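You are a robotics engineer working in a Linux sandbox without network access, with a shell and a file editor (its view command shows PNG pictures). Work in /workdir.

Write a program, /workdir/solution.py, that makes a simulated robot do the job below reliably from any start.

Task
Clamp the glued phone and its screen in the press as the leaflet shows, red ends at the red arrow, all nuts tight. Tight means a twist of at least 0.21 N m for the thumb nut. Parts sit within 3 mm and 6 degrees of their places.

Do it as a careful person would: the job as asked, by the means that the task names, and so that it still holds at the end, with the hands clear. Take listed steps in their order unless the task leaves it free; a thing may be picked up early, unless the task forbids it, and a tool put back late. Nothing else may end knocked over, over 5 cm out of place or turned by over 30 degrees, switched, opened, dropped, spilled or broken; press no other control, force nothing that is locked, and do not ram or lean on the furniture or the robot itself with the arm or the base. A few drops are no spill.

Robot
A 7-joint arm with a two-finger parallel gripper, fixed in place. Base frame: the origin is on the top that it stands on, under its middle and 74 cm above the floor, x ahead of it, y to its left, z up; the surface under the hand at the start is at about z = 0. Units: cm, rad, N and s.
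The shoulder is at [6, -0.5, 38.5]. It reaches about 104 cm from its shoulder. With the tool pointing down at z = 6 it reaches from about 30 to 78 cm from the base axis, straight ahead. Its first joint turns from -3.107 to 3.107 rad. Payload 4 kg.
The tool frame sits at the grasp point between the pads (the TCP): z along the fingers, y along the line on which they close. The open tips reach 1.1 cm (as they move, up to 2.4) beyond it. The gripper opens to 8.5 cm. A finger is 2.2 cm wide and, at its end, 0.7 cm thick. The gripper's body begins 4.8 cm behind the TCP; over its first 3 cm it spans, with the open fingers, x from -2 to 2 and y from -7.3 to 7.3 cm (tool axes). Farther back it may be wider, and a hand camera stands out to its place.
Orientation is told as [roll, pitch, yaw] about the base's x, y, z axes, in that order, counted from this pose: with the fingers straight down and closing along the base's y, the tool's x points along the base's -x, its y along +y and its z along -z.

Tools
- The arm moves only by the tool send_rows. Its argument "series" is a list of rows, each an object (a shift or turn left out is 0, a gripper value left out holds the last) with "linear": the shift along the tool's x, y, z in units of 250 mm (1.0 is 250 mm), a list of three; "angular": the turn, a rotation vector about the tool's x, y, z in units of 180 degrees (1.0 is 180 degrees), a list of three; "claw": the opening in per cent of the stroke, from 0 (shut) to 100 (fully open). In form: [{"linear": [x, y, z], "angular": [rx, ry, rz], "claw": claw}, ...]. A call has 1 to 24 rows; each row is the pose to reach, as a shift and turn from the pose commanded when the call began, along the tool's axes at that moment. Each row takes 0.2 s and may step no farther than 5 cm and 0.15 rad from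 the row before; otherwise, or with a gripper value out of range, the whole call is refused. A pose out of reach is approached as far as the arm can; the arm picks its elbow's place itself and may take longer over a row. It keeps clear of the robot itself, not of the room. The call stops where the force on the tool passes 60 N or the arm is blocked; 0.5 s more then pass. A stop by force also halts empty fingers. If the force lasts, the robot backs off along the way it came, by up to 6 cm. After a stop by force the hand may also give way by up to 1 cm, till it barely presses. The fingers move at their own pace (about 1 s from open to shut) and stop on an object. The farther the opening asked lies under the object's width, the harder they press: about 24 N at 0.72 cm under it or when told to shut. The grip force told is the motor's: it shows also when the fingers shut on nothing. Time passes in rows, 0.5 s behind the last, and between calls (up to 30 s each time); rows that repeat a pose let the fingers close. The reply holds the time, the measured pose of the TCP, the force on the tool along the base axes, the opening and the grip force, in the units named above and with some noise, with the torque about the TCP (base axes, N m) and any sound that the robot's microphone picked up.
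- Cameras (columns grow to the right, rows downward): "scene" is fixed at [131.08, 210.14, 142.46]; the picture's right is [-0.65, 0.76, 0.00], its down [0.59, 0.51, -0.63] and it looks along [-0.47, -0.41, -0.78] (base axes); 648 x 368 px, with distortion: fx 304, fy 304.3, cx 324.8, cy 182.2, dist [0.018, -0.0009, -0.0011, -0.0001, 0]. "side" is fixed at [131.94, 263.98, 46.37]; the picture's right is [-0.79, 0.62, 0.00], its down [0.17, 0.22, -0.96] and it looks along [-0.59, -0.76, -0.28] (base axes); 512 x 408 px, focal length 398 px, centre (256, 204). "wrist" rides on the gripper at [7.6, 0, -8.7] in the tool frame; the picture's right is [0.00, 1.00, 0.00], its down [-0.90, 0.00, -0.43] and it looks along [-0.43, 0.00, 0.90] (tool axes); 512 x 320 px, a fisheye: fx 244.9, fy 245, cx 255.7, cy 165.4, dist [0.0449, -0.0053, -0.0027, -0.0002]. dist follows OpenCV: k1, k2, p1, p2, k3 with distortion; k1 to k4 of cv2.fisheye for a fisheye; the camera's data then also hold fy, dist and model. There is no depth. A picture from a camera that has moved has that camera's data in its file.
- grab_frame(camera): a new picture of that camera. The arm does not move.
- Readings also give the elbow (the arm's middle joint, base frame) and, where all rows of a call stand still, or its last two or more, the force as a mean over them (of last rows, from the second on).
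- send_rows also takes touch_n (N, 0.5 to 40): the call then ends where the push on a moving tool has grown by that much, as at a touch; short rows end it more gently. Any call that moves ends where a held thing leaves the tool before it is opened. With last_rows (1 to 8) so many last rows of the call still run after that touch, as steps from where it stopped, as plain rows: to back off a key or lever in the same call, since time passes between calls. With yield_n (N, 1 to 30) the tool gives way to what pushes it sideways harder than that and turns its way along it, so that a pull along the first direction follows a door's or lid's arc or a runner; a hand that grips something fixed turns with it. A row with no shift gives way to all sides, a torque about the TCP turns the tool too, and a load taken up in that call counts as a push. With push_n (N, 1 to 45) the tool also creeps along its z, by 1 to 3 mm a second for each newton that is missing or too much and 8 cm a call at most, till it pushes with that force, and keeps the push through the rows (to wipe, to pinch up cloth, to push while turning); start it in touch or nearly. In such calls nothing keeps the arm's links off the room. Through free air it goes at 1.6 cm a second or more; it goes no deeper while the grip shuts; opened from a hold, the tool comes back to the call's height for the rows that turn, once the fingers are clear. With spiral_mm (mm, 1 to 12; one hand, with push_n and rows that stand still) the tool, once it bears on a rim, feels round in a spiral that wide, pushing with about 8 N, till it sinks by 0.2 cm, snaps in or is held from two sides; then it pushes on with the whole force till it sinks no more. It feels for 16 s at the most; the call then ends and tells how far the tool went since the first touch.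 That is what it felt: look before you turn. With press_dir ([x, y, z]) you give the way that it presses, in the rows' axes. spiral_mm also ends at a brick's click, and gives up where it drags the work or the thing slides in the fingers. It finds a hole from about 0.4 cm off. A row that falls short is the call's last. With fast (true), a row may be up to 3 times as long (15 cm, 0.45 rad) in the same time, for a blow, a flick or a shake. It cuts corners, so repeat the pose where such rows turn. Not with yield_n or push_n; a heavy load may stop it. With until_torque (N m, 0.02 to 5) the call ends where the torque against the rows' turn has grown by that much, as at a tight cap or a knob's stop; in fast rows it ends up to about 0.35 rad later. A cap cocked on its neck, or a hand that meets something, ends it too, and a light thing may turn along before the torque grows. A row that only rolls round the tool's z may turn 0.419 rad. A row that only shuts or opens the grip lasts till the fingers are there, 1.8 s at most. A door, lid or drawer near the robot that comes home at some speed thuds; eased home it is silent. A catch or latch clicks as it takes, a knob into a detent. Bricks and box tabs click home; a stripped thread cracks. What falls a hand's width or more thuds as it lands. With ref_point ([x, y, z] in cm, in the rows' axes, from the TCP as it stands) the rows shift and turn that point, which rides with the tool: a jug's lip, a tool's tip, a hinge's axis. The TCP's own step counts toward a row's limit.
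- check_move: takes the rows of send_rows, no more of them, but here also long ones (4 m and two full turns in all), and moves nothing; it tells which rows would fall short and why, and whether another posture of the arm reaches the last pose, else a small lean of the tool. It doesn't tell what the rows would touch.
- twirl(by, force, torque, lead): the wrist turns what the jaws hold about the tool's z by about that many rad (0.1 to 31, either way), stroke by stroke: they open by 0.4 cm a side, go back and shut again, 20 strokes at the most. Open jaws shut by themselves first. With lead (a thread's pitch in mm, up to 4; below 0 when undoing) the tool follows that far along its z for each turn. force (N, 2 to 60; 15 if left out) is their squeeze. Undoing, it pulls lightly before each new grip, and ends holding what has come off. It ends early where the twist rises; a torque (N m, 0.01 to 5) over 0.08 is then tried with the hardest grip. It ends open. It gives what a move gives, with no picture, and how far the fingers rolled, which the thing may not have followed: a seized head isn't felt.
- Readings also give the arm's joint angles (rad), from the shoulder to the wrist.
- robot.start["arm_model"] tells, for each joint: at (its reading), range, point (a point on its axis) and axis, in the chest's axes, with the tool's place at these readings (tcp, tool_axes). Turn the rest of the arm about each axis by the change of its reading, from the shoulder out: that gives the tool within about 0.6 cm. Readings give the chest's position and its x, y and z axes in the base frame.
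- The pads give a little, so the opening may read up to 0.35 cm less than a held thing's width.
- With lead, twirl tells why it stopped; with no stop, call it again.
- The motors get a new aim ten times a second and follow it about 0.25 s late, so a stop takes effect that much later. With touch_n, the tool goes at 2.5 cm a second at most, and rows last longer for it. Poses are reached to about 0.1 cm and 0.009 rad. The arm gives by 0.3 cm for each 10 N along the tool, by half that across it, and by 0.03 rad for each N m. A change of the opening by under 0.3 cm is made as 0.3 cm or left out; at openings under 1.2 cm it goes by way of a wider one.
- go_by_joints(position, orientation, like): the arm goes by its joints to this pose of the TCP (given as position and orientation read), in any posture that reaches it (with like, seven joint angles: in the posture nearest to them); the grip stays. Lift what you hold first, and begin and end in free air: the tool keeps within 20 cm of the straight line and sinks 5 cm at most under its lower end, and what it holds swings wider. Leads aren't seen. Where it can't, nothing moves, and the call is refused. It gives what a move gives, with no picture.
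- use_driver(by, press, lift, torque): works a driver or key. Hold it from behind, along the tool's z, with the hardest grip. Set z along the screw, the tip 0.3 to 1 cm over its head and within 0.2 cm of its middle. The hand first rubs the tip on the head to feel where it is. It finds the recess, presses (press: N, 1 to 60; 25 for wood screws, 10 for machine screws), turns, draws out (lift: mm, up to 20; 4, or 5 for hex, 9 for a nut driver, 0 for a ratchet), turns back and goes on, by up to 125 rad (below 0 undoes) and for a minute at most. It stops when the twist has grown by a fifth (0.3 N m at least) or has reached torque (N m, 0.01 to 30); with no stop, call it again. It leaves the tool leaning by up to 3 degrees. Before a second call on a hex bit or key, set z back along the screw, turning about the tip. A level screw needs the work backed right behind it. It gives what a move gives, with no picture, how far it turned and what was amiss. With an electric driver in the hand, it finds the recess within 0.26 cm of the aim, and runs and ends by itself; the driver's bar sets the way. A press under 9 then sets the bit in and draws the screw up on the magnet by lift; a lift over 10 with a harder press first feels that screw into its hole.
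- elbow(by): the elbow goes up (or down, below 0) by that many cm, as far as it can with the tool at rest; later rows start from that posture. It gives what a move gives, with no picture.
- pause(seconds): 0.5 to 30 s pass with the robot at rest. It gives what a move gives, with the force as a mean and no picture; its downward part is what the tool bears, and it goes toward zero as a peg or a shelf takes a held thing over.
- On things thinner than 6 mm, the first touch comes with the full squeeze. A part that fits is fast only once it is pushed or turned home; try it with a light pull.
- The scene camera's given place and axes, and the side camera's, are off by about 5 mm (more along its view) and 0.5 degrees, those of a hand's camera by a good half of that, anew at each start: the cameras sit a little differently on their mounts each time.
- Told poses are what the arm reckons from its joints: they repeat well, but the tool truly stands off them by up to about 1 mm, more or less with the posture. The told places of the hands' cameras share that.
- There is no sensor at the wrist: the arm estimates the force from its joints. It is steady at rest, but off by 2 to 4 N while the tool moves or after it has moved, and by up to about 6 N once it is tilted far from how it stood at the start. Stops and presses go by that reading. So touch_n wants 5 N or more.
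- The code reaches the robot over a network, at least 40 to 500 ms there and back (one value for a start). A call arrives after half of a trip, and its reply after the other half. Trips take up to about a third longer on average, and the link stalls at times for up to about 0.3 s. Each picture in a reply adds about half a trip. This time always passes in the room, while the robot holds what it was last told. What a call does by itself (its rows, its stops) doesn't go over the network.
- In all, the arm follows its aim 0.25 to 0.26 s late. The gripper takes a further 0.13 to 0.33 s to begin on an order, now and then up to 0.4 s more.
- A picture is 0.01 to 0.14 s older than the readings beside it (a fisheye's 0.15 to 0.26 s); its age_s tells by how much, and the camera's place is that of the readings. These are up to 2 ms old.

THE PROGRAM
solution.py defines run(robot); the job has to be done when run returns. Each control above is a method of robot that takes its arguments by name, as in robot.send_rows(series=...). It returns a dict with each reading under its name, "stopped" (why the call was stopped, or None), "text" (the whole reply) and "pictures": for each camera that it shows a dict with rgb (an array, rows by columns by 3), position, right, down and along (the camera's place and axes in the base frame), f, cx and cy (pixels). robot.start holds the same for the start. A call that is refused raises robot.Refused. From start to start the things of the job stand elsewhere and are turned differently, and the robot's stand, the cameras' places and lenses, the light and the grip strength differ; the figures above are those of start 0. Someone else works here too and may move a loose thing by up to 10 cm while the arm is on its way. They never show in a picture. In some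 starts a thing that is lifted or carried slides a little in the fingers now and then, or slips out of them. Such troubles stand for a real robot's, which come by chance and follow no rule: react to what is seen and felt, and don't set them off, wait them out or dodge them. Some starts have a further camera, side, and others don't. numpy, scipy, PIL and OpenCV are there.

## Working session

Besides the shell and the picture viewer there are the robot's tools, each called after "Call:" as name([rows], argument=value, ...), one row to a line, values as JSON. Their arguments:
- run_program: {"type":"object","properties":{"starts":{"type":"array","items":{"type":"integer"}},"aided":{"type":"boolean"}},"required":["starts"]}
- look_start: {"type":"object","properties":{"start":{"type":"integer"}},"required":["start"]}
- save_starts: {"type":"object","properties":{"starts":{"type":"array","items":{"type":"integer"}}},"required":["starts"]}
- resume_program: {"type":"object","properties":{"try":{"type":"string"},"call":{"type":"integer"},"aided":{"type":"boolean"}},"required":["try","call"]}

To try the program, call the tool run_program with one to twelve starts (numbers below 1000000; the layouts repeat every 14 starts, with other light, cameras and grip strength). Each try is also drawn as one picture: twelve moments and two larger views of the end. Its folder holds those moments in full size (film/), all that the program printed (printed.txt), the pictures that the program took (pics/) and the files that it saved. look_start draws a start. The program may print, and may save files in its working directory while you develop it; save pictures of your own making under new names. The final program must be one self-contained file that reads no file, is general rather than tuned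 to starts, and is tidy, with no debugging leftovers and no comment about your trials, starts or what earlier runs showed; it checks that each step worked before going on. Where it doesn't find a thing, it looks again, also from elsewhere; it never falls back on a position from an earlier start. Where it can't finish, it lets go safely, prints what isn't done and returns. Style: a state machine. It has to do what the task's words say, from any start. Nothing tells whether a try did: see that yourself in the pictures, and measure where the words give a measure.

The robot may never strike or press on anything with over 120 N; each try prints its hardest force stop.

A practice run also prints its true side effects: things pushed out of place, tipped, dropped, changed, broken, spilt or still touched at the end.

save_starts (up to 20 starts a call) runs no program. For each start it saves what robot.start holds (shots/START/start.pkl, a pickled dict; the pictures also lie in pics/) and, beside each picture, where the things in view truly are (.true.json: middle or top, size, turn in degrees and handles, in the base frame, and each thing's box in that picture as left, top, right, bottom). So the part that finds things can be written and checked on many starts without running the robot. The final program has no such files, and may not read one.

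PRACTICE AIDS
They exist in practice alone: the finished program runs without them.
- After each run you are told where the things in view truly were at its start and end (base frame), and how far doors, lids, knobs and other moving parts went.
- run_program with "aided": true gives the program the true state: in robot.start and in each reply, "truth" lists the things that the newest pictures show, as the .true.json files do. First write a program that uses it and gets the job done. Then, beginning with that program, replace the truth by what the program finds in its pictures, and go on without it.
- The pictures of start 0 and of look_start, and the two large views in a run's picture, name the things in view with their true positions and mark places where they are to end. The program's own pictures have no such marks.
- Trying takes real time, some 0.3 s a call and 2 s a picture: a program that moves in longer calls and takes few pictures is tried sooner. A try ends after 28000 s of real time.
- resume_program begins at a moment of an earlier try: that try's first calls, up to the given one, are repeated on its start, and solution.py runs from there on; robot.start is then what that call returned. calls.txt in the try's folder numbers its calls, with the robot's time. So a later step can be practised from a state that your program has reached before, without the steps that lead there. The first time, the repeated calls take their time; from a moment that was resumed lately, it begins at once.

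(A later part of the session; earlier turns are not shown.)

```bash
cd /workdir && cat dev/src/70_plan.py
```

```text
# ---------------------------------------------------------------------------- choosing grasps

LEANS = np.radians(np.arange(-60, 61, 12))
SLIGHT_LEANS = np.radians([-8, -6, -4, -2, 2, 4, 6, 8])  # for a nut whose post the upright hand does not reach
LOOK_BACK = 11  # so far before a grasp the hand stops for its first picture
OPEN_BY = (1.9, 0.9)  # so much wider than a part the fingers open: where there is room, and where there is not
RELEASE_BY = 0.9
HOOK_GAP = 2.0  # so far behind a pad's edge the finger tips come down to hook it
UPRIGHT_REACH = (25.0, 71.0)  # between these distances from the shoulder the upright hand has room to turn a nut
LEEWAY = 4.2  # so far the press may be slid from its place
PARKING_COST, TOWING_COST = 10.0, 28.0
HANDY = 48  # the arm works best this far from its shoulder


def ways_out(tools):
    """Straight ways to a part and away with it: between the hand's axis and the vertical, or bent away from the stand."""
    back = -tools[:, :3, 2]
    places, plate = tools[:, :2, 3], STAND[0].corners()[:, :2]
    away = np.c_[unit(places - np.clip(places, plate.min(0) + 2, plate.max(0) - 2)), np.zeros(len(tools))]
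    return LOOK_BACK * unit(np.array([unit(back + Z), back, unit(back + Z) + 0.5 * away, back + 0.5 * away]))


def leaning(opening, leans):
    """Tool poses whose fingers close on the z axis with their lowest corner at z = 0."""
    across = -1.1 * np.clip(leans / 0.8, -1, 1)
    rise = (1.1 - np.abs(across)) * np.abs(np.sin(leans))
    tips = np.outer(across, X) + tip_reach(opening) * Z
    return shift(np.outer(rise, Z)) @ DOWNWARD @ about(Y, leans) @ shift(-tips)


def grasps(thing, layered=False):
    """Tool poses that grip the thing as it lies, and how awkward each is.

    Once there are layers in the press, a peg has to be held at the fingers' edge to go in beside them.
    """
    kind, stance = thing.kind, thing.pose @ shift(Z * thing.kind.tip_height)
    spins, offsets, leans = SPINS, (0,), np.r_[LEANS, SLIGHT_LEANS] if kind is NUT else LEANS
    if kind in FLATS:
        spins, offsets, leans = (0, math.pi), (0, -1.5, 1.5, -3, 3, -4.5, 4.5), LEANS[1:-1]
    elif thing.is_lying:
        stance = level(*thing.middle[:2], thing.underside + 0.15, math.atan2(thing.pose[1, 2], thing.pose[0, 2]))
        spins, offsets = (0, math.pi), (0.7, 0, -0.7) if kind is PEG else (0, -0.4, 0.4)
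    elif thing.is_upside_down:
        stance = level(*thing.middle[:2], thing.underside + 0.15, 0)
    asides = (0.7, -0.7) if kind is PEG and layered and not thing.is_lying else (0,)
    spin, offset, lean, aside = grid(spins, offsets, leans, asides).T
    place = shift(np.outer(offset, X)) @ about(Z, spin) @ shift(np.outer(aside, X))
    return stance @ place @ leaning(kind.width, lean), 0.6 * np.abs(offset - offsets[0]) + 3 * lean ** 2


def holds(kind):
    """Places on a flat thing where the shut finger tips can draw it, and which way its edge faces if they hook behind that.

    Elsewhere they press on its top, beside the phone's glue. A pad under pressure would take the tray along.
    """
    (length, width, _), top = kind.body[0].half, kind.body[0].top
    places = [(x, -0.7, top) for x in (-2.4, 0, 4)] if kind is PHONE else [(x, 0, top) for x in (-4.4, 0, 4.4)]
    hooks = [(place + side * width * Y, side * Y) for place in places for side in (-1, 1)]
    hooks += [(top * Z + side * length * X, side * X) for side in (-1, 1)]
    return [(place, np.zeros(3)) for place in places] + hooks * (kind is PAD)


@dataclass
class Move:
    """A tool pose to work at, the way from there to where the hand comes from, and the posture at that place."""
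    cost: float = np.inf
    tool: np.ndarray = None
    way: np.ndarray = None
    joints: np.ndarray = None
    opening: float = 0.0
    pull: np.ndarray = None  # for drawing a part along
    presses: bool = False  # whether the finger tips bear on its top for that

    def __bool__(self):
        return self.tool is not None


def cheapest(moves):
    return min(moves, key=lambda move: move.cost, default=Move())


class Planner:
    """Weighs up the ways to take a part and to set it down."""

    def __init__(self, arm, bench):
        self.arm, self.bench = arm, bench
        self.failed = []  # tool poses at which the work went wrong

    def failures_at(self, thing):
        return sum(norm(tool[:3, 3] - thing.middle) < 8 for tool in self.failed)

    def rate(self, tools, ways, extra, opening, floor, thing=None):
        """Those of the tool poses that the hand can get to on one of the ways, the cheapest first.

        The finger tips may go down to the floor, and so are not kept off what lies lower. The thing
        is what they go for: it is not in their way, but has to get clear of the stand itself.
        """
        kinematics, spare = self.arm.kinematics, 0.05 if thing else 0.02  # a part that is still to be measured needs leeway
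        extra = extra + np.zeros(len(tools))
        for tool in self.failed:
            extra += 4 * (norm(tools[:, :3, 3] - tool[:3, 3]) + 3 * norm(rotation_of(invert(tool) @ tools)) < 1.4)
        space = Space(kinematics, [solid for solid in self.bench.obstacles(thing) if solid.top > floor + 0.3], opening)
        index = np.flatnonzero(np.isfinite(extra) & (hand_height(tools, opening) > floor + 1.2) & (tools[:, 2, 2] < -0.4))
        if not len(index):
            return []
        joints, costs = self.arm.postures(tools[index], space, spare)
        moves, left = [], np.isfinite(costs)
        for number, way in enumerate(np.broadcast_to(ways, (len(ways), len(tools), 3))[:, index]):
            chosen = np.flatnonzero(left)
            if not len(chosen):
                break
            shifts = shift(np.multiply.outer((0, 0.12, 0.3, 0.45, 0.65, 1), way[chosen]))
            gap = np.min([space.hand_gap(moved @ tools[index[chosen]], 2.0) for moved in shifts], axis=0)
            if thing and opening:
                gap = np.minimum(gap, STAND[0].distance(apply(shifts, thing.solids[0].skin())).min((0, 2), initial=2.0))
            starts, reached = kinematics.solve(shifts[-1] @ tools[index[chosen]], joints[chosen], 6, spare)
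            fine = reached & is_usable(starts) & (gap > 0.2) & (space.arm_gap(starts) > 0.5)
            total = costs[chosen] + extra[index[chosen]] + 2 * np.maximum(0, 1.5 - gap) ** 2 + 0.1 * number
            moves += [Move(total[i], tools[index[chosen[i]]], way[chosen[i]], starts[i], opening) for i in np.flatnonzero(fine)]
            left[chosen[fine & (gap > 1)]] = False
        return sorted(moves, key=lambda move: move.cost)

    def placing(self, held, goals, height, drop, extra=0.0, thing=None):
        """The best way to set the held part down on one of the goals, coming from where its underside is that high.

        Where the hand would else get too low, the part may be let go above the goal by up to the drop.
        """
        kind, opening = held.kind, held.kind.width + RELEASE_BY
        tools, floor = goals @ invert(held.pose), Thing(kind, goals[0]).underside
        lowest = np.minimum(apply(tools, finger_tips(kind.width))[..., 2].min(1) + 0.1, hand_height(tools, opening) - 1.3)
        lifts = np.maximum(floor - lowest, 0)
        extra = extra + 3 * tilt_of(tools) ** 2 + np.where(lifts < drop, 2 * lifts, np.inf)
        ways = np.outer(height - floor - lifts, Z)[None]
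        return cheapest(self.rate(shift(np.outer(lifts, Z)) @ tools, ways, extra, opening, floor, thing))

    def seating(self, held, seat, thing=None):
        """The best way to bring the held part to its seat. A nut needs a hand that is about upright, to be turned."""
        goals = alike(held.kind, self.bench.base.pose @ seat)
        tilts = tilt_of(goals @ invert(held.pose)) * (held.kind is NUT)
        extra = np.where(tilts < 0.17, 15 * tilts, np.inf)
        return self.placing(held, goals, POST_TOP + 1.6, 1.2 if held.kind is BUSH else 0.3, extra, thing)

    def parking(self, held, seat):
        """The best way to set the held part down on a free spot of the table, from where it can be taken to its seat.

        A round part that cannot be stood up is laid down with its top toward the robot, or else left upside down.
        """
        kind, table = held.kind, self.bench.table
        radius, azimuth = grid(np.arange(34, 73, 2), np.arange(-1.8, 1.8, 0.05)).T
        spots = self.arm.kinematics.shoulder * (1, 1, 0) + radius[:, None] * about(Z, azimuth)[:, :3, 0]
        stances, (length, width, _) = shift(spots)[:, None] @ about(Z, SPINS), kind.body[0].extent
        thirds = apply(stances, np.outer((-2 / 3, 0, 2 / 3), length * X) + 0.5 * Z)
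        room = np.min([solid.distance(thirds).min(-1) for solid in self.bench.obstacles()], axis=0)
        edge = (table.extent[:2] - np.abs(apply(invert(table.pose), thirds)[..., :2])).min((2, 3))
        room = np.minimum(room, edge - 3) - max(math.hypot(length / 3, width), 2.5)
        costs = 0.04 * norm(spots - self.arm.pose[:3, 3])[:, None] + np.where(room > 0.8, 0.4 * np.maximum(0, 4 - room), np.inf)
        best = Move()
        for _ in range(12):
            index = costs.min(1).argmin()
            if costs[index].min() >= best.cost or best.cost < PARKING_COST:
                break
            choices, extra = [stances[index]], costs[index]
            if kind.is_round:
                standing = Thing(kind, shift(spots[index]))
                lying = [standing.toppled(azimuth[index] + math.pi + swing).pose for swing in (-0.6, -0.3, 0, 0.3, 0.6)]
                choices, extra = [alike(kind, poses) for poses in (standing.pose, lying, standing.upended().pose)], extra.min()
            move = next(filter(None, (self.placing(held, goals, HEADROOM + 2.2, 2.0, extra) for goals in choices)), Move())
            if move:
                move.cost = move.cost / 3 + min(self.picking(Thing(kind, move.tool @ held.pose).on_table(), seat).cost, 40)
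            best = cheapest([best, move])
            costs[norm(spots - spots[index]) < 6] = np.inf
        return best

    def sunk(self, points, without, margin=0.0):
        """How far the deepest of the points lies under the table, or under a broad thing on it."""
        return np.maximum(ground(points, self.bench.others(without), margin) - points[..., 2], 0).max(-1)

    def picks(self, thing, without):
        """The ways to grip the thing, the cheapest first."""
        (tools, awkward), kind, moves = grasps(thing, bool(self.bench.in_press(PAD))), thing.kind, []
        core = apply(thing.pose, kind.body[0].skin() * (0.9, 0.8, 1))
        allowed = max(0.1, 0.04 - kind.tip_height) + self.sunk(core, without)  # a rough pose may itself be too low
        on_posts = kind in (PLATE, BUSH) and thing.underside > 4
        ways = LOOK_BACK * Z[None] if on_posts else ways_out(tools)
        for spare, extra in zip(OPEN_BY, (0, 1.5)):
            if cheapest(moves).cost > extra:
                tips = np.vstack([finger_tips(kind.width + share * spare) for share in (0, 0.5, 1)])
                depths = self.sunk(apply(tools, tips), without, 0.2)
                stubbing = 3 * depths + 100 * np.maximum(depths - allowed, 0)
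                moves += self.rate(tools, ways, awkward + extra + stubbing, kind.width + spare, thing.underside, without)
        return sorted(moves, key=lambda move: move.cost)

    def picking(self, thing, seat):
        """The best way to take the thing, counting what it then costs to seat it or, failing that, to park it."""
        best, weighed = Move(), []
        for pick in self.picks(thing, thing):
            held = Thing(thing.kind, invert(pick.tool) @ thing.pose)
            axis = held.pose[:3, 2:] if thing.kind.is_round else held.pose[:3]
            if pick.cost < best.cost and not any(np.allclose(axis, other, atol=0.01) for other in weighed):
                weighed.append(axis)
                if seat is not None:
                    upright = abs(held.pose[2, 2]) if thing.kind is BUSH else -held.pose[2, 2]
                    regrasps = thing.kind.is_round * sum(upright < limit for limit in (0.55, -0.55))  # till it stands
                    pick.cost += min(self.seating(held, seat, thing).cost, PARKING_COST + 6 * regrasps)
                best = cheapest([best, pick])
        return best

    def first_to_pull(self, moves, pull, floor, thing=None):
        """The first of these moves from which the hand can go on along the pull."""
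        for move in moves[:6]:
            along = shift(np.outer((0.33, 0.67, 1), pull)) @ move.tool
            if len(self.rate(along, move.way[None], 0, move.opening, floor, thing)) == 3:
                move.pull = pull
                return move
        return Move()

    def tows(self, thing):
        """Places for the shut finger tips and pulls that draw a flat thing along, the most promising first."""
        trays, body, options = self.bench.every(TRAY), thing.kind.body[0], []
        solids = [STAND[1]] + solids_of([other for other in self.bench.others(thing) if other not in trays])
        for (place, outward), heading, length in itertools.product(holds(thing.kind), SPINS[::2], (4.5, 8)):
            pull, outward, presses = length * about(Z, heading)[:3, 0], thing.pose[:3, :3] @ outward, not outward.any()
            if not presses and outward @ pull > -0.75 * length:
                continue
            poses = thing.towed(place, pull)
            rims = apply(poses[1:], body.skin()[:64])
            room = min(min(solid.distance(rims * (1, 1, 0) + Z).min() for solid in solids), 2)
            if room < 0.3 or self.bench.table.distance(rims * (1, 1, 0)).max() > 0.1:
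                continue
            track = apply(poses, [place])[:, 0]
            rubbing = (thing.kind is PAD) * ground(rims, trays).any(1)  # a pad clings to the tray
            if presses:
                risk = 15 * np.ptp(ground(track, trays)) + 3 * (thing.kind is PAD) + 1.5 * length * rubbing.mean()
            else:
                track, pull = track + HOOK_GAP * outward - 0.75 * Z, pull * (1 + 1.2 / length)
                risk = 100 * self.sunk(np.r_[track, track - HOOK_GAP * outward] - 0.1 * Z, thing) + 0.3 * length * rubbing.mean()
            end = Thing(thing.kind, Thing(thing.kind, poses[-1]).resting(trays))
            risk += 3 * self.sunk(rims, thing).max() + 30 * max(tilt_of(end.pose) - tilt_of(thing.pose), 0)
            rest = min(cheapest(self.picks(end, thing)).cost, 20 + 4 * rubbing[-1]) + 0.2 * abs(self.arm.radius(end.middle) - HANDY)
            options.append((rest + 0.2 * length + risk - room, track[0], pull, presses))
        return [option[1:] for option in sorted(options, key=lambda option: option[0])]

    def towing(self, thing):
        """The best way to draw a flat thing, with the shut finger tips, to where it can be taken."""
        spin, lean = grid(SPINS, LEANS).T
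        for place, pull, presses in self.tows(thing):
            tools, floor = shift(place) @ about(Z, spin) @ leaning(0, lean), min(thing.underside, place[2] - 0.2)
            moves = self.rate(tools, ways_out(tools), 3 * lean ** 2, 0, floor, thing if presses else None)
            if move := self.first_to_pull(moves, pull, floor, thing):
                move.presses = presses
                return move
        return Move()

    def nudging(self, thing):
        """The best way to get the finger tips round a round thing, however it lies, and slide it into the open."""
        floor = thing.underside
        opening = 2 * norm(np.vstack([solid.skin() for solid in thing.solids]) - thing.middle).max() + 0.7
        spin, aside, lean = grid(SPINS, (0, -0.7, 0.7), LEANS[1:-1]).T
        tools = level(*thing.middle[:2], floor + 0.2, 0) @ about(Z, spin) @ shift(np.outer(aside, X)) @ leaning(thing.kind.width, lean)
        moves = self.rate(tools, ways_out(tools), 3 * lean ** 2 + np.abs(aside), opening, floor, thing)
        pulls = 3.5 * about(Z, SPINS)[:, :3, 0]
        solids = [solid for solid in self.bench.obstacles(thing) if solid.top > floor + 0.3]
        room = np.min([solid.distance(thing.middle + np.multiply.outer((0.4, 1), pulls)) for solid in solids], axis=0).sum(0)
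        return next(filter(None, (self.first_to_pull(moves, pull, floor, thing) for pull in pulls[np.argsort(-room)[:8]])), Move())

    def sliding(self, home):
        """The best way to slide the press, by its plate's knob, to where the upright hand reaches the posts better, if need be."""
        base = self.bench.base
        heading, length = grid(SPINS, np.linspace(0, LEEWAY, 7)).T
        pulls = np.vstack([np.zeros(3), (home - base.middle) * (1, 1, 0) + length[:, None] * about(Z, heading)[:, :3, 0]])
        radii = self.arm.radius(apply(shift(pulls) @ base.pose, np.c_[POSTS, np.zeros(4)]))
        margin = np.minimum(radii - UPRIGHT_REACH[0], UPRIGHT_REACH[1] - radii).min(1)
        if margin[0] > -0.4:
            return Move()
        board, solids = base.solids[0], [STAND[1]] + solids_of([thing for thing in self.bench.things if thing is not base])
        rims = np.vstack([solid.skin() for solid in solids]) * (1, 1, 0) + 0.5 * Z
        room = np.min([board.distance(rims - pulls[:, None]).min(1)]
                      + [solid.distance(board.skin() + pulls[:, None]).min(1) for solid in solids], axis=0)
        costs = 0.2 * norm(pulls) - 2 * margin.clip(max=1.5) - room.clip(max=2.5)
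        costs[(margin < margin[0] + 0.8) | (room < 0.3)] = np.inf
        if not np.isfinite(costs.min()):
            return Move()
        tools, awkward = grasps(Thing(PLATE, base.pose @ self.bench.in_press(PLATE)[0].pose))
        moves = self.rate(tools, LOOK_BACK * Z[None], awkward, PLATE.width + OPEN_BY[0], POST_TOP)
        return self.first_to_pull(moves, pulls[costs.argmin()], POST_TOP)

    def turning(self, nut):
        """The best way to bring the fingers round a nut that sits on its post."""
        spin, lean = grid(SPINS, np.r_[0, SLIGHT_LEANS]).T
        tools = nut.pose @ shift(Z * NUT.tip_height) @ about(Z, spin) @ leaning(NUT.width, lean)
        return cheapest(self.rate(tools, 4 * Z[None], 15 * np.abs(lean), NUT.width + 1.2, POST_TOP))
```

```bash
cd /workdir && sed -n 1,290p dev/src/80_job.py
```

```text
# ---------------------------------------------------------------------------- the job

THREAD_PITCH = 1.25  # mm
SNUG, TIGHT = 0.15, 0.4  # N m; tight is over the 0.21 asked for by more than the arm's own friction
NUT_ON, NUT_DOWN = 7.5, 6.75  # heights of a nut's underside: where the thread begins, and on the bush
LEAST_ROUNDS, MOST_ROUNDS = 3, 8  # of tightening: each nut that is tightened eases its neighbours
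PATIENCE, MOST_STATES = 80, 700  # so many states may pass without a step being done, and in all


@dataclass
class Step:
    """A part goes to a seat in the base's frame; from the entry height on, pegs, posts or a hole guide it."""
    kind: Kind
    seat: np.ndarray
    entry: float

    def is_done_by(self, part):
        return part.kind is self.kind and norm((part.pose - self.seat)[:3, 3]) < 1.4


@dataclass
class Turning:
    """A nut, posed in the base's frame, is to be turned until it takes the torque."""
    nut: Thing
    torque: float
    stalls: int = 0  # so many times in a row it has not come down
    misses: int = 0  # so many times in a row it was not to be seen


def leaflet_steps():
    layers = ((PAD, 1.4), (PHONE, 2.4), (SCREEN, 3.1), (PAD, 3.35))
    return ([Step(PEG, shift([x, y, 0.4]), BASE_TOP) for x, y in HOLES]
            + [Step(kind, shift(Z * height), 4.2) for kind, height in layers]
            + [Step(PLATE, shift(Z * 4.35), POST_TOP)]
            + [Step(BUSH, shift([x, y, 5.35]), POST_TOP) for x, y in POSTS]
            + [Step(NUT, shift([x, y, NUT_ON]), POST_TOP) for x, y in POSTS])


class Job:
    """The state machine. Each state is a method that returns the next one, or None at the end."""

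    def __init__(self, robot):
        self.arm = Arm(robot)
        self.bench = Bench(self.arm)
        self.planner = Planner(self.arm, self.bench)
        self.leaflet = leaflet_steps()
        self.views = []  # the pictures of the survey
        self.part = None  # the loose part that is being fetched
        self.move = Move()  # where the hand works, or is to work next
        self.exit = None  # where the hand has to go back to before it may travel
        self.doubts = []  # places that have to be looked at before the work goes on
        self.turnings = []  # the nuts to be turned next, each with its torque
        self.rounds = 0  # of tightening
        self.holding = 0  # so many nuts in a row have stood the twist without giving
        self.unchecked = False  # whether the parts in the press have to be checked before the next one goes in
        self.clearing = False  # whether the press is being opened again
        self.may_reopen = True
        self.home = None  # where the press stood when the plate went on
        self.effort = self.setbacks = 0  # since the last step was done

    def run(self):
        state = self.survey
        for count in itertools.count():
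            self.effort += 1
            try:
                state = state() if self.effort < PATIENCE and count < MOST_STATES else self.give_up()
            except (Trouble, self.arm.robot.Refused) as trouble:
                state = self.after_setback(trouble)
            if not state:
                return

    def after_setback(self, trouble):
        print(f'Setback: {trouble}.')
        self.setbacks += 1
        if isinstance(trouble, Dropped):
            self.bench.held = None
            self.doubts.append(self.arm.pose[:3, 3])
        elif self.move:
            self.doubts.append(self.move.tool[:3, 3])
            if not isinstance(trouble, Moved) or self.setbacks > 1:
                self.planner.failed.append(self.move.tool)
        if self.doubts and self.bench.seated and not self.bench.in_press(PLATE) and not isinstance(trouble, Moved):
            self.unchecked |= self.bench.base.solids[0].distance(self.doubts[-1] * (1, 1, 0)) < 12
        return self.recover

    @property
    def steps(self):
        """The steps that are still to be done."""
        return [step for step in self.leaflet if not any(map(step.is_done_by, self.bench.seated))]

    @property
    def step(self):
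        return self.steps[0]

    @property
    def is_tight(self):
        return self.rounds >= LEAST_ROUNDS and self.holding >= len(POSTS) and not self.turnings

    def seat_of(self, part):
        """The seat that the part is to go to now; None if it is not its turn."""
        return self.step.seat if self.steps and part.kind is self.step.kind and not self.unchecked else None

    def is_seated(self, part, step):
        """Whether the part lies in the seat of the step; a nut may be anywhere on the thread."""
        seat = self.bench.base.pose @ step.seat
        depths = (0, 0.6) if part.kind is NUT else (0,)
        return part.kind is step.kind and any(part.lies_at(shift(-depth * Z) @ seat) for depth in depths)

    def enter_in_press(self, step):
        self.bench.seated.append(Thing(step.kind, step.seat))
        if step.kind is PLATE:
            self.home = self.bench.base.middle
        if step.kind is NUT:
            self.turnings.append(Turning(self.bench.seated[-1], SNUG))

    def step_done(self):
        self.effort, self.setbacks, self.planner.failed = 0, 0, []
        return self.choose

    def approach(self):
        """Travels to where the way to the planned work begins."""
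        self.arm.travel(self.move.joints, self.bench.airspace())
        self.exit = self.arm.pose[:3, 3]

    def back_out(self):
        if self.exit is not None:
            self.arm.glide(shift(self.exit - self.arm.pose[:3, 3]) @ self.arm.pose, 1.0)
        self.exit = None

    def advance(self, target):
        if self.arm.glide(target, 0.5, touch_n=10):
            raise Trouble('the hand met something on its way')

    def sight(self, views):
        """Measures the part that the hand is going for; returns whether it still lies as the plan has it."""
        part, planned = self.part, copy.copy(self.part)
        if not (self.bench.follow(part, views[-1:]) and self.bench.follow(part, views)):
            raise Moved(f'the {part.kind.name} is not where it was')
        return norm(part.middle - planned.middle) < 1.2 and norm(rotation_of(invert(planned.pose) @ part.pose)) < 0.3

    def sees_hold(self, view):
        """Whether the picture shows how the part sits in the fingers."""
        kind = self.bench.held.kind
        if self.arm.opening < kind.width - 0.6:
            raise Dropped(f'the {kind.name} has left the fingers')
        return self.bench.follow_held(view)

    def let_go(self):
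        kind, self.bench.held = self.bench.held.kind, None
        self.arm.grip(kind.width + RELEASE_BY)
        self.back_out()

    # ---- finding things

    def survey(self):
        """Looks the table over from high up, for the room and the large things."""
        arm, bench = self.arm, self.bench
        arm.glide(shift(Z * max(0, 38 - arm.pose[2, 3])) @ arm.pose)
        self.views = bench.look_over(bench.look_around(), 11)
        bench.calibrate(self.views)
        bench.take_stock(FIXTURES, self.views, bench.table)
        return self.calibrate

    def calibrate(self):
        """Measures the base and the camera from close by, and then finds the parts in all the pictures."""
        bench = self.bench
        close = [bench.look_at(bench.base.middle, distance, yaw_of(bench.base.pose) + side * math.pi / 2)
                 for side, distance in enumerate((30, 20, 22, 20))]
        bench.calibrate(close)
        bench.take_stock(FIXTURES + PARTS, self.views + close, bench.table)
        self.views = []
        return self.search if any(bench.missing(kind) for kind in PARTS) else self.choose

    def search(self):
        """Looks the whole table over again, from other places, for what is missing."""
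        bench = self.bench
        self.effort += 10
        views = bench.look_over([], 8)
        if not bench.follow_press(views):
            bench.find_press(views)
        bench.take_stock(FIXTURES, views, bench.table)
        bench.take_stock(PARTS, views, bench.table, fallen=True)
        is_lost = self.effort > 20 and (bench.missing(BUSH) or bench.missing(NUT))
        return self.reopen if is_lost and self.may_reopen and bench.in_press(PLATE) and not bench.in_press(NUT) else self.choose

    def reopen(self):
        """Has the bushes and the plate taken off again: a part that is nowhere else may have rolled under the plate."""
        for part in self.bench.in_press(BUSH) + self.bench.in_press(PLATE):
            self.bench.unseat(part)
        self.unchecked, self.clearing, self.may_reopen = True, True, False
        return self.step_done()

    def recover(self):
        """Backs away from where something went wrong. What the hand still holds is tried again or, in turn, set aside."""
        if self.views or not self.bench.every(BASE):
            self.bench.things, self.effort = [], self.effort + 10
            return self.survey
        move, self.move = self.move, Move()
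        try:
            if move and self.exit is not None and not self.bench.held:
                self.arm.grip(move.opening)
            self.back_out()
        finally:
            self.exit = None
        if self.bench.held:
            return self.carry if self.setbacks % 2 else self.park
        return self.choose if self.doubts else self.search

    def examine(self):
        """Looks closely at a place in doubt, from three sides. If that is the press, with nothing on top, its parts are checked."""
        bench, place, self.move = self.bench, self.doubts.pop() * (1, 1, 0), Move()
        bearing = math.atan2(*(place - self.arm.kinematics.shoulder)[1::-1])
        views = [bench.look_at(place, distance, bearing + side) for distance, side in ((26, -1.2), (36, 0), (26, 1.2))]
        area = Solid(shift(place), (22, 22, 20))
        bench.review(views, area)
        if self.unchecked and norm(place - bench.base.middle) < 7 and not bench.strays():
            self.unchecked = self.clearing = False
            bench.check_seats(views)
            bench.take_stock(PARTS, views, area, fallen=True)
        return self.choose

    # ---- fetching a part

    def choose(self):
        """Decides what is to be done next. What has strayed into the press comes before the next step."""
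        bench = self.bench
        if self.doubts:
            return self.examine
        if self.turnings:
            return self.reach_nut
        if not self.steps:
            return self.finish if self.is_tight else self.tighten
        for part, step in itertools.product(bench.every(self.step.kind), self.steps):
            if self.is_seated(part, step) and not self.clearing:
                bench.things.remove(part)
                self.enter_in_press(step)
                return self.step_done()
        if bench.strays():
            return self.fetch(bench.strays()[:1])
        if self.unchecked:
            self.doubts.append(bench.base.middle)
            return self.examine
        if not bench.every(self.step.kind) or (self.step.kind is NUT and bench.missing(NUT)):
            return self.search
        self.move = self.planner.sliding(self.home) if self.step.kind is NUT else Move()
        if self.move:
            return self.slide_press
        return self.fetch(sorted(bench.every(self.step.kind), key=lambda part: abs(self.arm.radius(part.middle) - HANDY)))

    def fetch(self, parts):
        """Plans to take the first of the parts that lies well for it or, failing that, to draw one to a better place."""
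        planner = self.planner
        for self.part in parts:
            self.move = planner.picking(self.part, self.seat_of(self.part))
            if self.move.cost < TOWING_COST and planner.failures_at(self.part) < 2:
                return self.take
        for self.part in parts:
            self.move = planner.towing(self.part) if self.part.kind in FLATS else planner.nudging(self.part)
            if self.move:
                return self.drag
        self.move = planner.picking(self.part, self.seat_of(self.part))
        if self.move:
            return self.take
        self.doubts.append(self.part.middle)
        self.effort += 15
        raise Trouble(f'there is no way to take the {self.part.kind.name}')

    def drag(self):
        """Draws a part that cannot be taken where it lies to a better place."""
        arm, part, move = self.arm, self.part, self.move
        touch = invert(part.pose) @ move.tool
        arm.grip(move.opening)
        self.approach()
        if not self.sight([self.bench.look()]):
            self.back_out()
            return self.choose
        self.advance(shift(0.1 * move.way) @ part.pose @ touch)
        if move.presses:
            arm.glide(shift(-0.6 * Z) @ part.pose @ touch, 0.15, touch_n=5)
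            arm.press(7)
            arm.stroke(shift(move.pull) @ arm.pose, 0.4, **arm.pressing(7))
        else:
            self.advance(part.pose @ touch)
            arm.grip(min(move.opening, part.kind.width - 0.3))
            self.advance(shift(move.pull + 0.1 * Z) @ arm.pose)
            arm.grip(move.opening)
        arm.glide(shift(Z) @ arm.pose)
        self.exit = self.exit + move.pull
        self.back_out()
        self.doubts.append(part.middle + move.pull)
```

```bash
cd /workdir && sed -n 290,540p dev/src/80_job.py
```

```text
        self.doubts.append(part.middle + move.pull)
        self.planner.failed = []
        return self.choose

    def take(self):
        """Closes in on the part, measuring it twice on the way, grips it and lifts it."""
        arm, bench, part, move = self.arm, self.bench, self.part, self.move
        grasp = invert(part.pose) @ move.tool
        arm.grip(move.opening)
        self.approach()
        views = []
        for share in (0.4, 0.15):
            views.append(bench.look())
            if not self.sight(views):
                self.back_out()
                return self.choose
            self.advance(shift(share * move.way) @ part.pose @ grasp)
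        deeper = 0.2 if part.kind is SCREEN and self.planner.failures_at(part) else 0
        target = shift(-deeper * Z) @ part.pose @ grasp
        arm.glide(target, 0.3, touch_n=8)
        if not arm.is_at(target, 0.35):
            raise Trouble('the fingers met something')
        arm.grip(part.kind.width - 1.0)
        if abs(arm.opening - part.kind.width + 0.1) > 0.35:
            raise Trouble(f'the fingers missed the {part.kind.name}')
        bench.things.remove(part)
        bench.held = Thing(part.kind, invert(target) @ shift((target - arm.pose)[2, 3] * Z) @ part.pose)
        self.back_out()
        return self.carry

    def carry(self):
        """Brings the part over its seat, if this grip allows that."""
        held = self.bench.held
        if not self.sees_hold(self.bench.look()) or self.seat_of(held) is None:
            return self.park
        self.move = self.planner.seating(held, self.step.seat)
        if self.move.cost > PARKING_COST:
            return self.park
        self.approach()
        return self.seat

    def park(self):
        """Sets the part down on the table, to be taken anew from there."""
        arm, bench, held = self.arm, self.bench, self.bench.held
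        self.move = self.planner.parking(held, self.seat_of(held))
        if not self.move:
            self.effort += 15
            raise Trouble(f'there is no place to set the {held.kind.name} down')
        goal = self.move.tool @ held.pose
        self.approach()
        self.sees_hold(bench.look())
        self.advance(shift(Z) @ goal @ invert(held.pose))
        arm.glide(shift(-0.1 * Z) @ goal @ invert(held.pose), 0.15, touch_n=6)
        bench.things.append(Thing(held.kind, arm.pose @ held.pose).on_table())
        self.let_go()
        return self.choose

    # ---- putting it in the press

    def seat(self):
        """Lowers the part to its seat, measuring it and the base twice on the way."""
        arm, bench, step, held = self.arm, self.bench, self.step, self.bench.held
        goal, planned = invert(bench.base.pose) @ self.move.tool @ held.pose, held.middle

        def tool_at(height):
            return shift(Z * height) @ bench.base.pose @ goal @ invert(held.pose)

        def is_down():
            return arm.pose[2, 3] - tool_at(0)[2, 3] < (0.3 if step.kind in (PEG, NUT) else 0.5)

        entry = step.entry - step.seat[2, 3]
        for clearance in (1.0, 0.5):
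            view = bench.look()
            if not self.sees_hold(view):
                raise Trouble(f'the {step.kind.name} does not show clearly in the fingers')
            if norm(held.middle - planned) > 0.4:
                self.back_out()
                return self.carry
            if not bench.follow_press([view]):
                raise Trouble('the base is not where it was')
            self.advance(tool_at(entry + clearance))
        arm.glide(tool_at(0.05 if step.kind in FLATS else -0.2), 0.15, touch_n=6 if step.kind.is_round else 10)
        if step.kind.is_round:
            arm.press(6)
            if not is_down():
                arm.feel_for_hole()
        self.sees_hold(bench.look())
        if not is_down():
            raise Trouble(f'the {step.kind.name} does not go down to its seat')
        if step.kind is NUT:
            bench.held = None
            self.enter_in_press(step)
            return self.screw
        self.let_go()
        return self.confirm

    def confirm(self):
        """Checks that the part has stayed in its seat. Before a pad or the plate hides more, the whole press is to be checked."""
        bench, view = self.bench, self.bench.look()
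        bench.follow_press([view])
        part = Thing(self.step.kind, bench.base.pose @ self.step.seat)
        bench.things.append(part)
        if not (bench.follow(part, [view]) and self.is_seated(part, self.step)):
            raise Trouble(f'the {part.kind.name} does not show in its seat')
        self.unchecked = self.steps[1].kind in (PAD, PLATE)
        return self.choose

    # ---- the nuts

    def slide_press(self):
        """Slides the press a little, by the plate's knob, because the hand has no room to turn a nut where it stands."""
        arm, bench, move = self.arm, self.bench, self.move
        grasp = invert(bench.base.pose) @ move.tool
        arm.grip(move.opening)
        self.approach()
        if not bench.follow_press([bench.look()]):
            raise Trouble('the base is not where it was')
        self.advance(bench.base.pose @ grasp)
        arm.grip(PLATE.width - 1.0)
        start = arm.pose
        try:
            arm.haul(move.pull)
            arm.grip(move.opening)
        finally:
            went = (arm.pose - start)[:3, 3] * (1, 1, 0)
            bench.base.pose, self.exit = shift(went) @ bench.base.pose, self.exit + went
        self.back_out()
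        self.doubts.append(bench.base.middle)
        return self.choose

    def sees_nut(self, nut, view):
        """Measures how far down its post the nut is; returns whether the picture shows it there."""
        base, place = self.bench.base, nut.pose[:3, 3] * (1, 1, 0)
        fits = [fit(NUT.outlines[:1], base.pose @ shift(place + height * Z), [view], (0.05, 0.05, 0.4, 0, 0, 0), reach=0.5)
                for height in (nut.pose[2, 3], NUT_ON, NUT_DOWN)]
        pose, support = max(fits, key=lambda pair: pair[1])
        if support > 0.5:
            nut.pose = shift(place + (invert(base.pose) @ pose)[2, 3] * Z)
        return support > 0.5

    def check_nut(self, turning):
        """Looks at the nut that is being turned. A fresh one that stays out of sight has to be found and put on again."""
        bench, view = self.bench, self.bench.look()
        bench.follow_press([view])
        turning.misses = 0 if self.sees_nut(turning.nut, view) else turning.misses + 1
        if turning.misses > 2 and turning.torque == SNUG:
            bench.seated.remove(self.turnings.pop(0).nut)
        if turning.misses:
            raise Trouble('the nut does not show on its post')

    def round_nut(self, nut):
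        """The tool's pose with the fingers round the nut: leaning as planned, and rolled as it is now."""
        upright = self.move.tool @ about(Z, yaw_of(invert(self.move.tool) @ self.arm.pose))
        tips = apply(upright, [tip_reach(NUT.width) * Z])[0]
        return shift((self.bench.base.pose @ nut.pose)[:3, 3] + NUT.tip_height * Z - tips) @ upright

    def reach_nut(self):
        """Brings the open fingers round the nut that is to be turned."""
        turning = self.turnings[0]
        self.move = self.planner.turning(Thing(NUT, self.bench.base.pose @ turning.nut.pose))
        if not self.move:
            self.effort += 15
            raise Trouble('a nut is out of reach')
        self.arm.grip(self.move.opening)
        self.approach()
        self.check_nut(turning)
        self.advance(self.round_nut(turning.nut))
        return self.unscrew if turning.stalls > 2 else self.screw

    def screw(self):
        """Runs the nut down to its bush, or gives it one more turn at the most: the plate would tilt under a single nut.

        A nut that is down and gives no more either takes the torque or lets the hardest grip slip, which is as much.
        """
        turning = self.turnings[0]
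        nut, height = turning.nut, turning.nut.pose[2, 3]
        turns = np.clip(10 * (height - NUT_DOWN) / THREAD_PITCH, 1, 2)
        firm, rolled = self.arm.twirl(2 * math.pi * turns, turning.torque, THREAD_PITCH)
        self.check_nut(turning)
        gives = rolled > math.pi and nut.pose[2, 3] < height - 0.07
        if gives or turning.torque == SNUG:
            self.holding = 0
        if nut.pose[2, 3] < NUT_DOWN + (0.15 if gives and not firm else 0.35):
            self.holding += not gives and turning.torque == TIGHT
            self.turnings.pop(0)
            self.back_out()
            return self.step_done()
        turning.stalls = 0 if gives else turning.stalls + 1
        if self.arm.joints[5] < 0.45:  # turning straightens the wrist, and a straight wrist makes the arm swing about
            self.back_out()
            return self.reach_nut
        self.arm.glide(self.round_nut(nut), 0.3)
        return self.unscrew if turning.stalls > 2 else self.screw

    def unscrew(self):
        """Turns a nut that does not go on back by a turn and presses it on anew, so that it may find its thread."""
        arm, turning = self.arm, self.turnings[0]
        turning.stalls = 0
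        self.effort += 5
        arm.twirl(-2 * math.pi, TIGHT, -THREAD_PITCH)
        arm.grip(NUT.width - 1.0)
        arm.press(6)
        arm.grip(self.move.opening)
        self.check_nut(turning)
        arm.glide(self.round_nut(turning.nut), 0.3)
        return self.screw

    def tighten(self):
        """Has the nuts tightened crosswise. That goes on, round after round, until none of them gives any more."""
        self.rounds += 1
        if self.rounds > MOST_ROUNDS:
            return self.give_up
        self.turnings = [Turning(nut, TIGHT) for nut in self.bench.in_press(NUT)]
        return self.choose

    # ---- the end

    def finish(self):
        """Draws the hand well back and checks, from as many sides as it takes, that all the nuts are down."""
        bench, self.move = self.bench, Move()
        unseen = bench.in_press(NUT)
        for bearing in self.arm.random.uniform(0, math.pi) + np.array([0, 2, 1, 3]) * math.pi / 2:
            view = bench.look_at(bench.base.middle, 30, bearing)
            if bench.follow_press([view]):
                unseen = [nut for nut in unseen if not (self.sees_nut(nut, view) and nut.pose[2, 3] < NUT_DOWN + 0.4)]
            if not unseen:
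                print('Done: the press is assembled and all four nuts are tight.')
                return None
        self.effort += 20
        raise Trouble('not all the nuts show down on their posts')

    def give_up(self):
        """Lets go safely, draws the hand back and says what is left to do."""
        arm, bench = self.arm, self.bench
        with contextlib.suppress(Trouble, arm.robot.Refused):
            self.recover()
            if bench.held:
                self.park()
        with contextlib.suppress(Trouble, arm.robot.Refused):
            if bench.held:
                self.exit = arm.pose[:3, 3]
                arm.glide(shift(-arm.pose[2, 3] * Z) @ arm.pose, 0.3, touch_n=6)
                self.let_go()
        left = [f'putting in a {step.kind.name}' for step in self.steps]
        left += ['tightening the nuts'] * (not self.is_tight)
        print('Not done:', ', '.join(left + ['the final check']) + '.')


def run(robot):
    Job(robot).run()
```

```bash
cd /workdir && cat dev/src/60_bench.py; cat tmp/q21.py; cat tmp/p6.py
```

```text
# ---------------------------------------------------------------------------- what is known of the bench

HEADROOM = 4.3  # the arm travels higher than anything small that may stand about
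CAMERA_SLACK = (0.3, 0.3, 0.6, 0.01, 0.01, 0.01)


class Bench:
    """Takes the pictures and keeps what they tell of the room, the loose things and the press."""

    def __init__(self, arm):
        self.arm = arm
        self.camera = Camera(arm.robot.start['pictures']['wrist'], arm.pose)
        self.table, self.walls = None, []
        self.things = []
        self.seated = []  # the parts in the press, posed in the base's frame
        self.held = None  # the part in the hand, posed in the tool's frame
        self.viewpoints = []

    def every(self, *kinds):
        return [thing for thing in self.things if thing.kind in kinds]

    @property
    def base(self):
        return self.every(BASE)[0]

    @property
    def stack(self):
        return [Thing(part.kind, self.base.pose @ part.pose) for part in self.seated]

    def in_press(self, kind):
        return [part for part in self.seated if part.kind is kind]

    def others(self, thing):
        return [other for other in self.things + self.stack if other is not thing]

    def strays(self):
        """The loose parts that lie on the press, the topmost first."""
        return sorted((part for part in self.every(*PARTS) if ground(part.middle, [self.base]) > 0), key=lambda part: -part.middle[2])

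    def unseat(self, part):
        """Counts a part of the press as loose again; returns it as such."""
        self.seated.remove(part)
        self.things.append(Thing(part.kind, self.base.pose @ part.pose))
        return self.things[-1]

    def blockers(self):
        """What may stand in the way of a look."""
        press = self.stack if self.every(BASE) else []
        return STAND + [solid.moved(thing.pose) for thing in self.every(LEAFLET, CARTON) + press for solid in thing.kind.opaque]

    def obstacles(self, without=None):
        return STAND + self.walls + [CEILING] + solids_of(self.others(without))

    def airspace(self):
        floor = HEADROOM if self.every(LEAFLET) else TALLEST
        solids = [solid for solid in self.obstacles() if solid.top > floor]
        return Space(self.arm.kinematics, solids + [FLOOR.moved(shift(Z * floor))], self.arm.opening,
                     self.held.solids if self.held else ())

    def look(self):
        self.arm.rest()
        picture = self.arm.robot.grab_frame(camera='wrist')['pictures']['wrist']
        return View(self.camera, picture, self.arm.pose, self.arm.opening)

    def look_from(self, tools, costs):
        """Takes a picture from the best of these tool poses, given what each costs besides its posture."""
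        space = self.airspace()
        clear = np.isfinite(costs) & (space.hand_gap(tools) > 2)
        order = np.flatnonzero(clear)[np.argsort(costs[clear])][:80]
        if not len(order):
            raise Trouble('there is no free place to look from')
        joints, strain = self.arm.postures(tools[order], space)
        best = np.argmin(strain + costs[order])
        if not np.isfinite(strain[best]):
            raise Trouble('no place to look from is in reach')
        self.arm.travel(joints[best], space)
        return self.look()

    def look_at(self, point, distance, bearing):
        """A picture of the point from about that distance, with the camera on about that side."""
        yaw, pitch, farther = grid(np.arange(-6, 6) * math.pi / 6, (-0.9, -0.6, -0.3, 0, 0.3, 0.6), (1, 1.4, 2)).T
        aim = apply(self.camera.mount, np.multiply.outer(distance * farther, (0, -0.1, 1)))
        tools = shift(point) @ about(Z, bearing + yaw) @ DOWNWARD @ about(Y, pitch) @ shift(-aim)
        eyes = (tools @ self.camera.mount)[:, :3, 3]
        hidden = np.array([any(solid.hides(eye, point + Z) for solid in self.blockers()) for eye in eyes])
        slant = np.arccos(unit(eyes - point)[:, 2])
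        return self.look_from(tools, np.abs(yaw) + 2 * np.maximum(0, slant - 0.45) + 2 * (farther - 1) + 5 * hidden)

    def look_around(self):
        """Three pictures from high up, which tell where the table and the walls are."""
        x, y = self.arm.pose[:2, 3] - self.arm.kinematics.shoulder[:2]
        azimuth = np.clip(math.atan2(y, x), -1, 1)
        x, y = self.arm.kinematics.shoulder[:2] + 42 * np.array([math.cos(azimuth), math.sin(azimuth)])
        views = [self.look_from((level(x, y, 42, azimuth + yaw) @ DOWNWARD)[None], np.zeros(1))
                 for yaw in np.array([2, 0, -2]) * math.copysign(1, self.arm.joints[6])]
        self.camera.balance(views)
        self.measure_room(views)
        return views

    def measure_room(self, views):
        self.table = find_table(views)
        self.walls = find_walls(self.table, views)

    def look_over(self, views, count):
        """These pictures and more, up to the count, until they cover the table."""
        while len(views) < count and (view := self.next_view(views)):
            views = views + [view]
            if not self.things:
                self.measure_room(views)
        return views

    def next_view(self, views):
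        """A picture from where most is to be seen that these views leave out; None if little is left."""
        shoulder = self.arm.kinematics.shoulder * (1, 1, 0)
        cells = grid(np.arange(-100, 120, 6), np.arange(-110, 110, 6), [0])
        cells = cells[(self.table.distance(cells) < 3) & (norm(cells - shoulder) < 110) & (STAND[1].distance(cells) > 1)]
        cells[::3, 2] = 9
        blockers = self.blockers()

        def quality(eye):
            local = apply(invert(eye), cells)
            seen = sample(self.camera.mask(STROKE), self.camera.pixels(local))
            for solid in blockers:
                seen *= ~solid.hides(eye[:3, 3], cells)
            return seen * np.minimum(1, 50 ** 2 * eye[2, 3] / norm(local) ** 3)

        radius, azimuth, yaw, pitch = grid((32, 46, 60, 72), np.arange(-2.1, 2.2, 0.3), np.arange(-2, 2.1), (0, 0.45, -0.45)).T
        tools = shift(shoulder + 34 * Z) @ about(Z, azimuth) @ shift(np.outer(radius, X)) @ about(Z, yaw) @ DOWNWARD @ about(Y, pitch)
        tools = tools[self.table.distance(tools[:, :3, 3] * (1, 1, 0)) < 5]
        for earlier in self.viewpoints[-12:]:
            tools = tools[apart(tools, earlier) > 8]
        have = sum(quality(view.eye) for view in views) + np.zeros(len(cells))
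        gains = np.array([np.minimum(quality(eye), np.maximum(0, 2 - have)) @ np.exp(-have) for eye in tools @ self.camera.mount])
        if gains.max(initial=0) < 8:
            return None
        view = self.look_from(tools, -2.5 * np.log(gains + 1e-3))
        self.viewpoints.append(view.tool)
        return view

    def calibrate(self, views):
        """Finds the base and, from its holes and edges, how the camera sits on the hand."""
        results, before = [], self.camera.correction
        for rough, score in spot(BASE, views, self.table, self.blockers())[:4]:
            self.camera.correction = np.eye(4)
            pose, support = fit(BASE.outlines, rough.pose, views, rough.slack, self.blockers(), 1.5, camera_slack=CAMERA_SLACK)
            results.append((support > 0.7, score, pose, self.camera.correction))
        found, _, pose, correction = max(results, key=lambda result: result[:2], default=(False,) * 4)
        self.camera.correction = correction if found else before
        if not found:
            raise Trouble('the base is not to be seen')
        self.things = [thing for thing in self.things if thing.kind is not BASE] + [Thing(BASE, pose)]

    def take_stock(self, kinds, views, area, fallen=False):
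        """Looks for those things of these kinds that are not yet known."""
        covered = [part for part in self.stack if part.kind in FLATS][:-1]
        for kind in kinds:
            if self.missing(kind):
                others = self.things + [part for part in self.stack if all((part.pose != low.pose).any() for low in covered)]
                self.things += locate(kind, views, area, self.blockers(), others, fallen)[:self.missing(kind)]

    def missing(self, kind):
        return kind.count - sum(thing.kind is kind for thing in self.things + self.seated + [self.held] * bool(self.held))

    def review(self, views, area):
        """Brings what is known of the area up to date: what is gone is forgotten, and what is missing is looked for."""
        def is_in_view(thing):
            return area.distance(thing.middle) < 0 and any(view.shows(thing.middle + Z, self.blockers()) for view in views)

        if area.distance(self.base.middle) < -6 and not self.follow_press(views):
            self.find_press(views)
        for thing in filter(is_in_view, self.every(TRAY, RACK)):
            if not self.follow(thing, views):
                found = locate(thing.kind, views, self.table, self.blockers(), [])
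                thing.pose = next((other.pose for other in found if apart(other.pose, thing.pose) < 12), thing.pose)
        for thing in filter(is_in_view, self.every(*PARTS)):
            if not self.follow(thing, views):
                self.things.remove(thing)
        self.take_stock(PARTS, views, area, fallen=True)

    def check_seats(self, views):
        """Strikes those pegs off the press that do not show in their holes, and the top layer if it has shifted.

        The upper pad has to come off for a missing peg too, as it leaves the fingers no room.
        """
        for peg in self.in_press(PEG):
            top = apply(self.base.pose @ peg.pose, np.c_[np.r_[ring(0.12), ring(0.5)], np.repeat((3.85, 3.5), 12)])
            blue = np.hstack([sample(view.shades['blue'], view.pixels(top))[view.shows(top, self.blockers())] for view in views])
            if len(blue) and blue.mean() < 0.06:
                self.seated.remove(peg)
        in_the_way = len(self.in_press(PEG)) < PEG.count and len(self.in_press(PAD)) == PAD.count
        for layer in [part for part in self.seated if part.kind in FLATS][-1:]:
            loose = self.unseat(layer)
            if not self.follow(loose, views):
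                self.things.remove(loose)
            elif loose.lies_at(self.base.pose @ layer.pose) and not in_the_way:
                self.things.remove(loose)
                self.seated.append(layer)

    def follow(self, thing, views):
        """Measures a loose thing anew; returns whether the pictures show it about where it was."""
        blockers = self.blockers() + self.base.solids[1:]
        seen, support = thing.measured(views, blockers, 0.9)
        if support < 0.55 or any(map(seen.is_same_as, self.others(thing))):
            return False
        thing.pose = seen.pose
        if not thing.kind.is_round:
            beneath = [other for other in self.others(thing) if other.middle[2] < thing.middle[2]]
            pose, other = fit(thing.kind.outlines, thing.resting(beneath), views, (0.3, 0.3, 0.04, 0.002, 0.002, 0.03), blockers, 0.4)
            if other > support - 0.12:
                thing.pose = pose
        return True

    def past_load(self, view):
        return view.without([solid.moved(self.held.pose) for solid in self.held.kind.opaque]) if self.held else view

    def measure_press(self, pose, views, reach):
        covered = self.in_press(PLATE)  # the plate dims what is under it
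        marks = self.in_press(BUSH) + self.in_press(NUT) if covered else self.in_press(PEG)
        marks = [part.kind.outlines[0].moved(part.pose) for part in marks]
        outlines = (BASE.outlines[:1] if covered else BASE.outlines) + marks
        solids = BASE.body + [solid.moved(part.pose) for part in self.seated for solid in part.kind.opaque]
        blockers = STAND + solids_of(self.every(LEAFLET, CARTON)) + [solid.moved(pose) for solid in solids]
        return fit(outlines, pose, views, (reach, reach, 0.05, 0, 0, 0.06 * reach), blockers, reach)

    def follow_press(self, views):
        """Measures the base, with the parts in it, anew; returns whether it is about where it was."""
        pose, support = self.measure_press(self.base.pose, [self.past_load(view) for view in views], 0.5)
        if support > 0.5:
            self.base.pose = pose
        return support > 0.5

    def find_press(self, views):
        """Looks for the base after it has been moved: round about where it was, and wherever its pattern shows."""
        nearby = [self.base.pose @ level(x, y, 0, yaw) for x, y, yaw in grid((0, -3, 3), (0, -3, 3), (0, -0.3, 0.3))]
        best = 0.5
        for rough in nearby + [rough.pose for rough, _ in spot(BASE, views, self.table, STAND)[:4]]:
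            pose, support = self.measure_press(rough, views, 1.5)
            if support > best:
                self.base.pose, best = pose, support
            if best > 0.75:
                return

    def follow_held(self, view):
        """Measures how the part sits in the fingers; returns whether the picture shows it there."""
        kind = self.held.kind
        pads = view.tool @ shift(Z * (tip_reach(view.opening) - 0.5))
        slack = (0.4, 0.02, 0.4, 0.01, 0.1, 0.1 if kind is PLATE else 0.01)
        squash = np.diag([1, view.opening / kind.width if kind is PAD else 1, 1, 1])
        outlines = [outline.moved(squash) for outline in kind.outlines]
        pose, support = fit(outlines, view.tool @ self.held.pose, [view], slack, reach=0.7, frame=pads)
        if support > 0.45:
            self.held.pose = invert(view.tool) @ pose
        return support > 0.45


import sys; sys.path.insert(0,'tmp')
from p6 import *
cam,V,b,arm,pl=setup('027_start76',175,6)
vs=V[175:178]; area=Solid(shift([50.9,4.4,0]),(22,22,20))
print([(f(t.middle,1),round(float(s),2)) for t,s in spot(NUT,vs,area,b.blockers(),b.things+b.stack)[:8]])
b.take_stock(PARTS,vs,area,fallen=True)
for t in b.every(NUT):
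    print(f(t.middle),f(t.pose[:3,2]),t.measured(vs,b.blockers(),.5)[1],vs_truth(vs[0],NUT,t.pose))
    t0=time.time(); m=pl.picking(t,leaflet_steps()[-1].seat); print(say(m,t),m and f(m.tool[:3,2]),time.time()-t0)
cam,V=load_run('027_start73')
for i in (84,85,86):
    v=V[i]; P=apply(level(30.5,42.9,1.1,math.radians(-16)),grid((-4,0,4),(-1,1),[0])); print(f(sample(v.colours,v.pixels(P))))
from data import *
from mock import Mock
import time
def setup(run,i,n):
    cam,V=load_run(run); v=V[i]; b=bench_at(cam,v); arm=Arm(Mock(n)); b.arm=arm
    b.table,b.walls,_=pickle.load(open(f'/workdir/tmp/bench{n}.pkl','rb'))
    return cam,V,b,arm,Planner(arm,b)
def say(m,t):
    if not m: return 'none'
    L=invert(t.pose)@m.tool
    return f'cost {m.cost:.1f} local {f(L[:3,3]+tip_reach(t.kind.width)*L[:3,2])} lean {np.degrees(tilt_of(m.tool)):.0f} op {m.opening} pull {None if m.pull is None else f(m.pull)} {m.presses}'
if __name__=='__main__':
  for run,i,n in (('022_start50',77,8),('022_start50',82,8),('022_start47',83,5),('022_start49',69,7)):
    cam,V,b,arm,pl=setup(run,i,n); t=b.every(SCREEN)[0]; tray=b.every(TRAY)[0]; b.follow(t,V[i-1:i+1]); t0=time.time()
    L=invert(tray.pose)@t.pose; print(run,i,vs_truth(V[i],SCREEN,t.pose),'corners in tray',f(apply(L,[(x,y,0) for x in (-6.2,6.2) for y in (-2.93,2.93)]),1))
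    m=pl.picking(t,shift(3.1*Z)); print('   pick',say(m,t),f'{time.time()-t0:.0f}s')
    if m.cost>TOWING_COST: print('   tow',say(pl.towing(t),t),f'{time.time()-t0:.0f}s')
```

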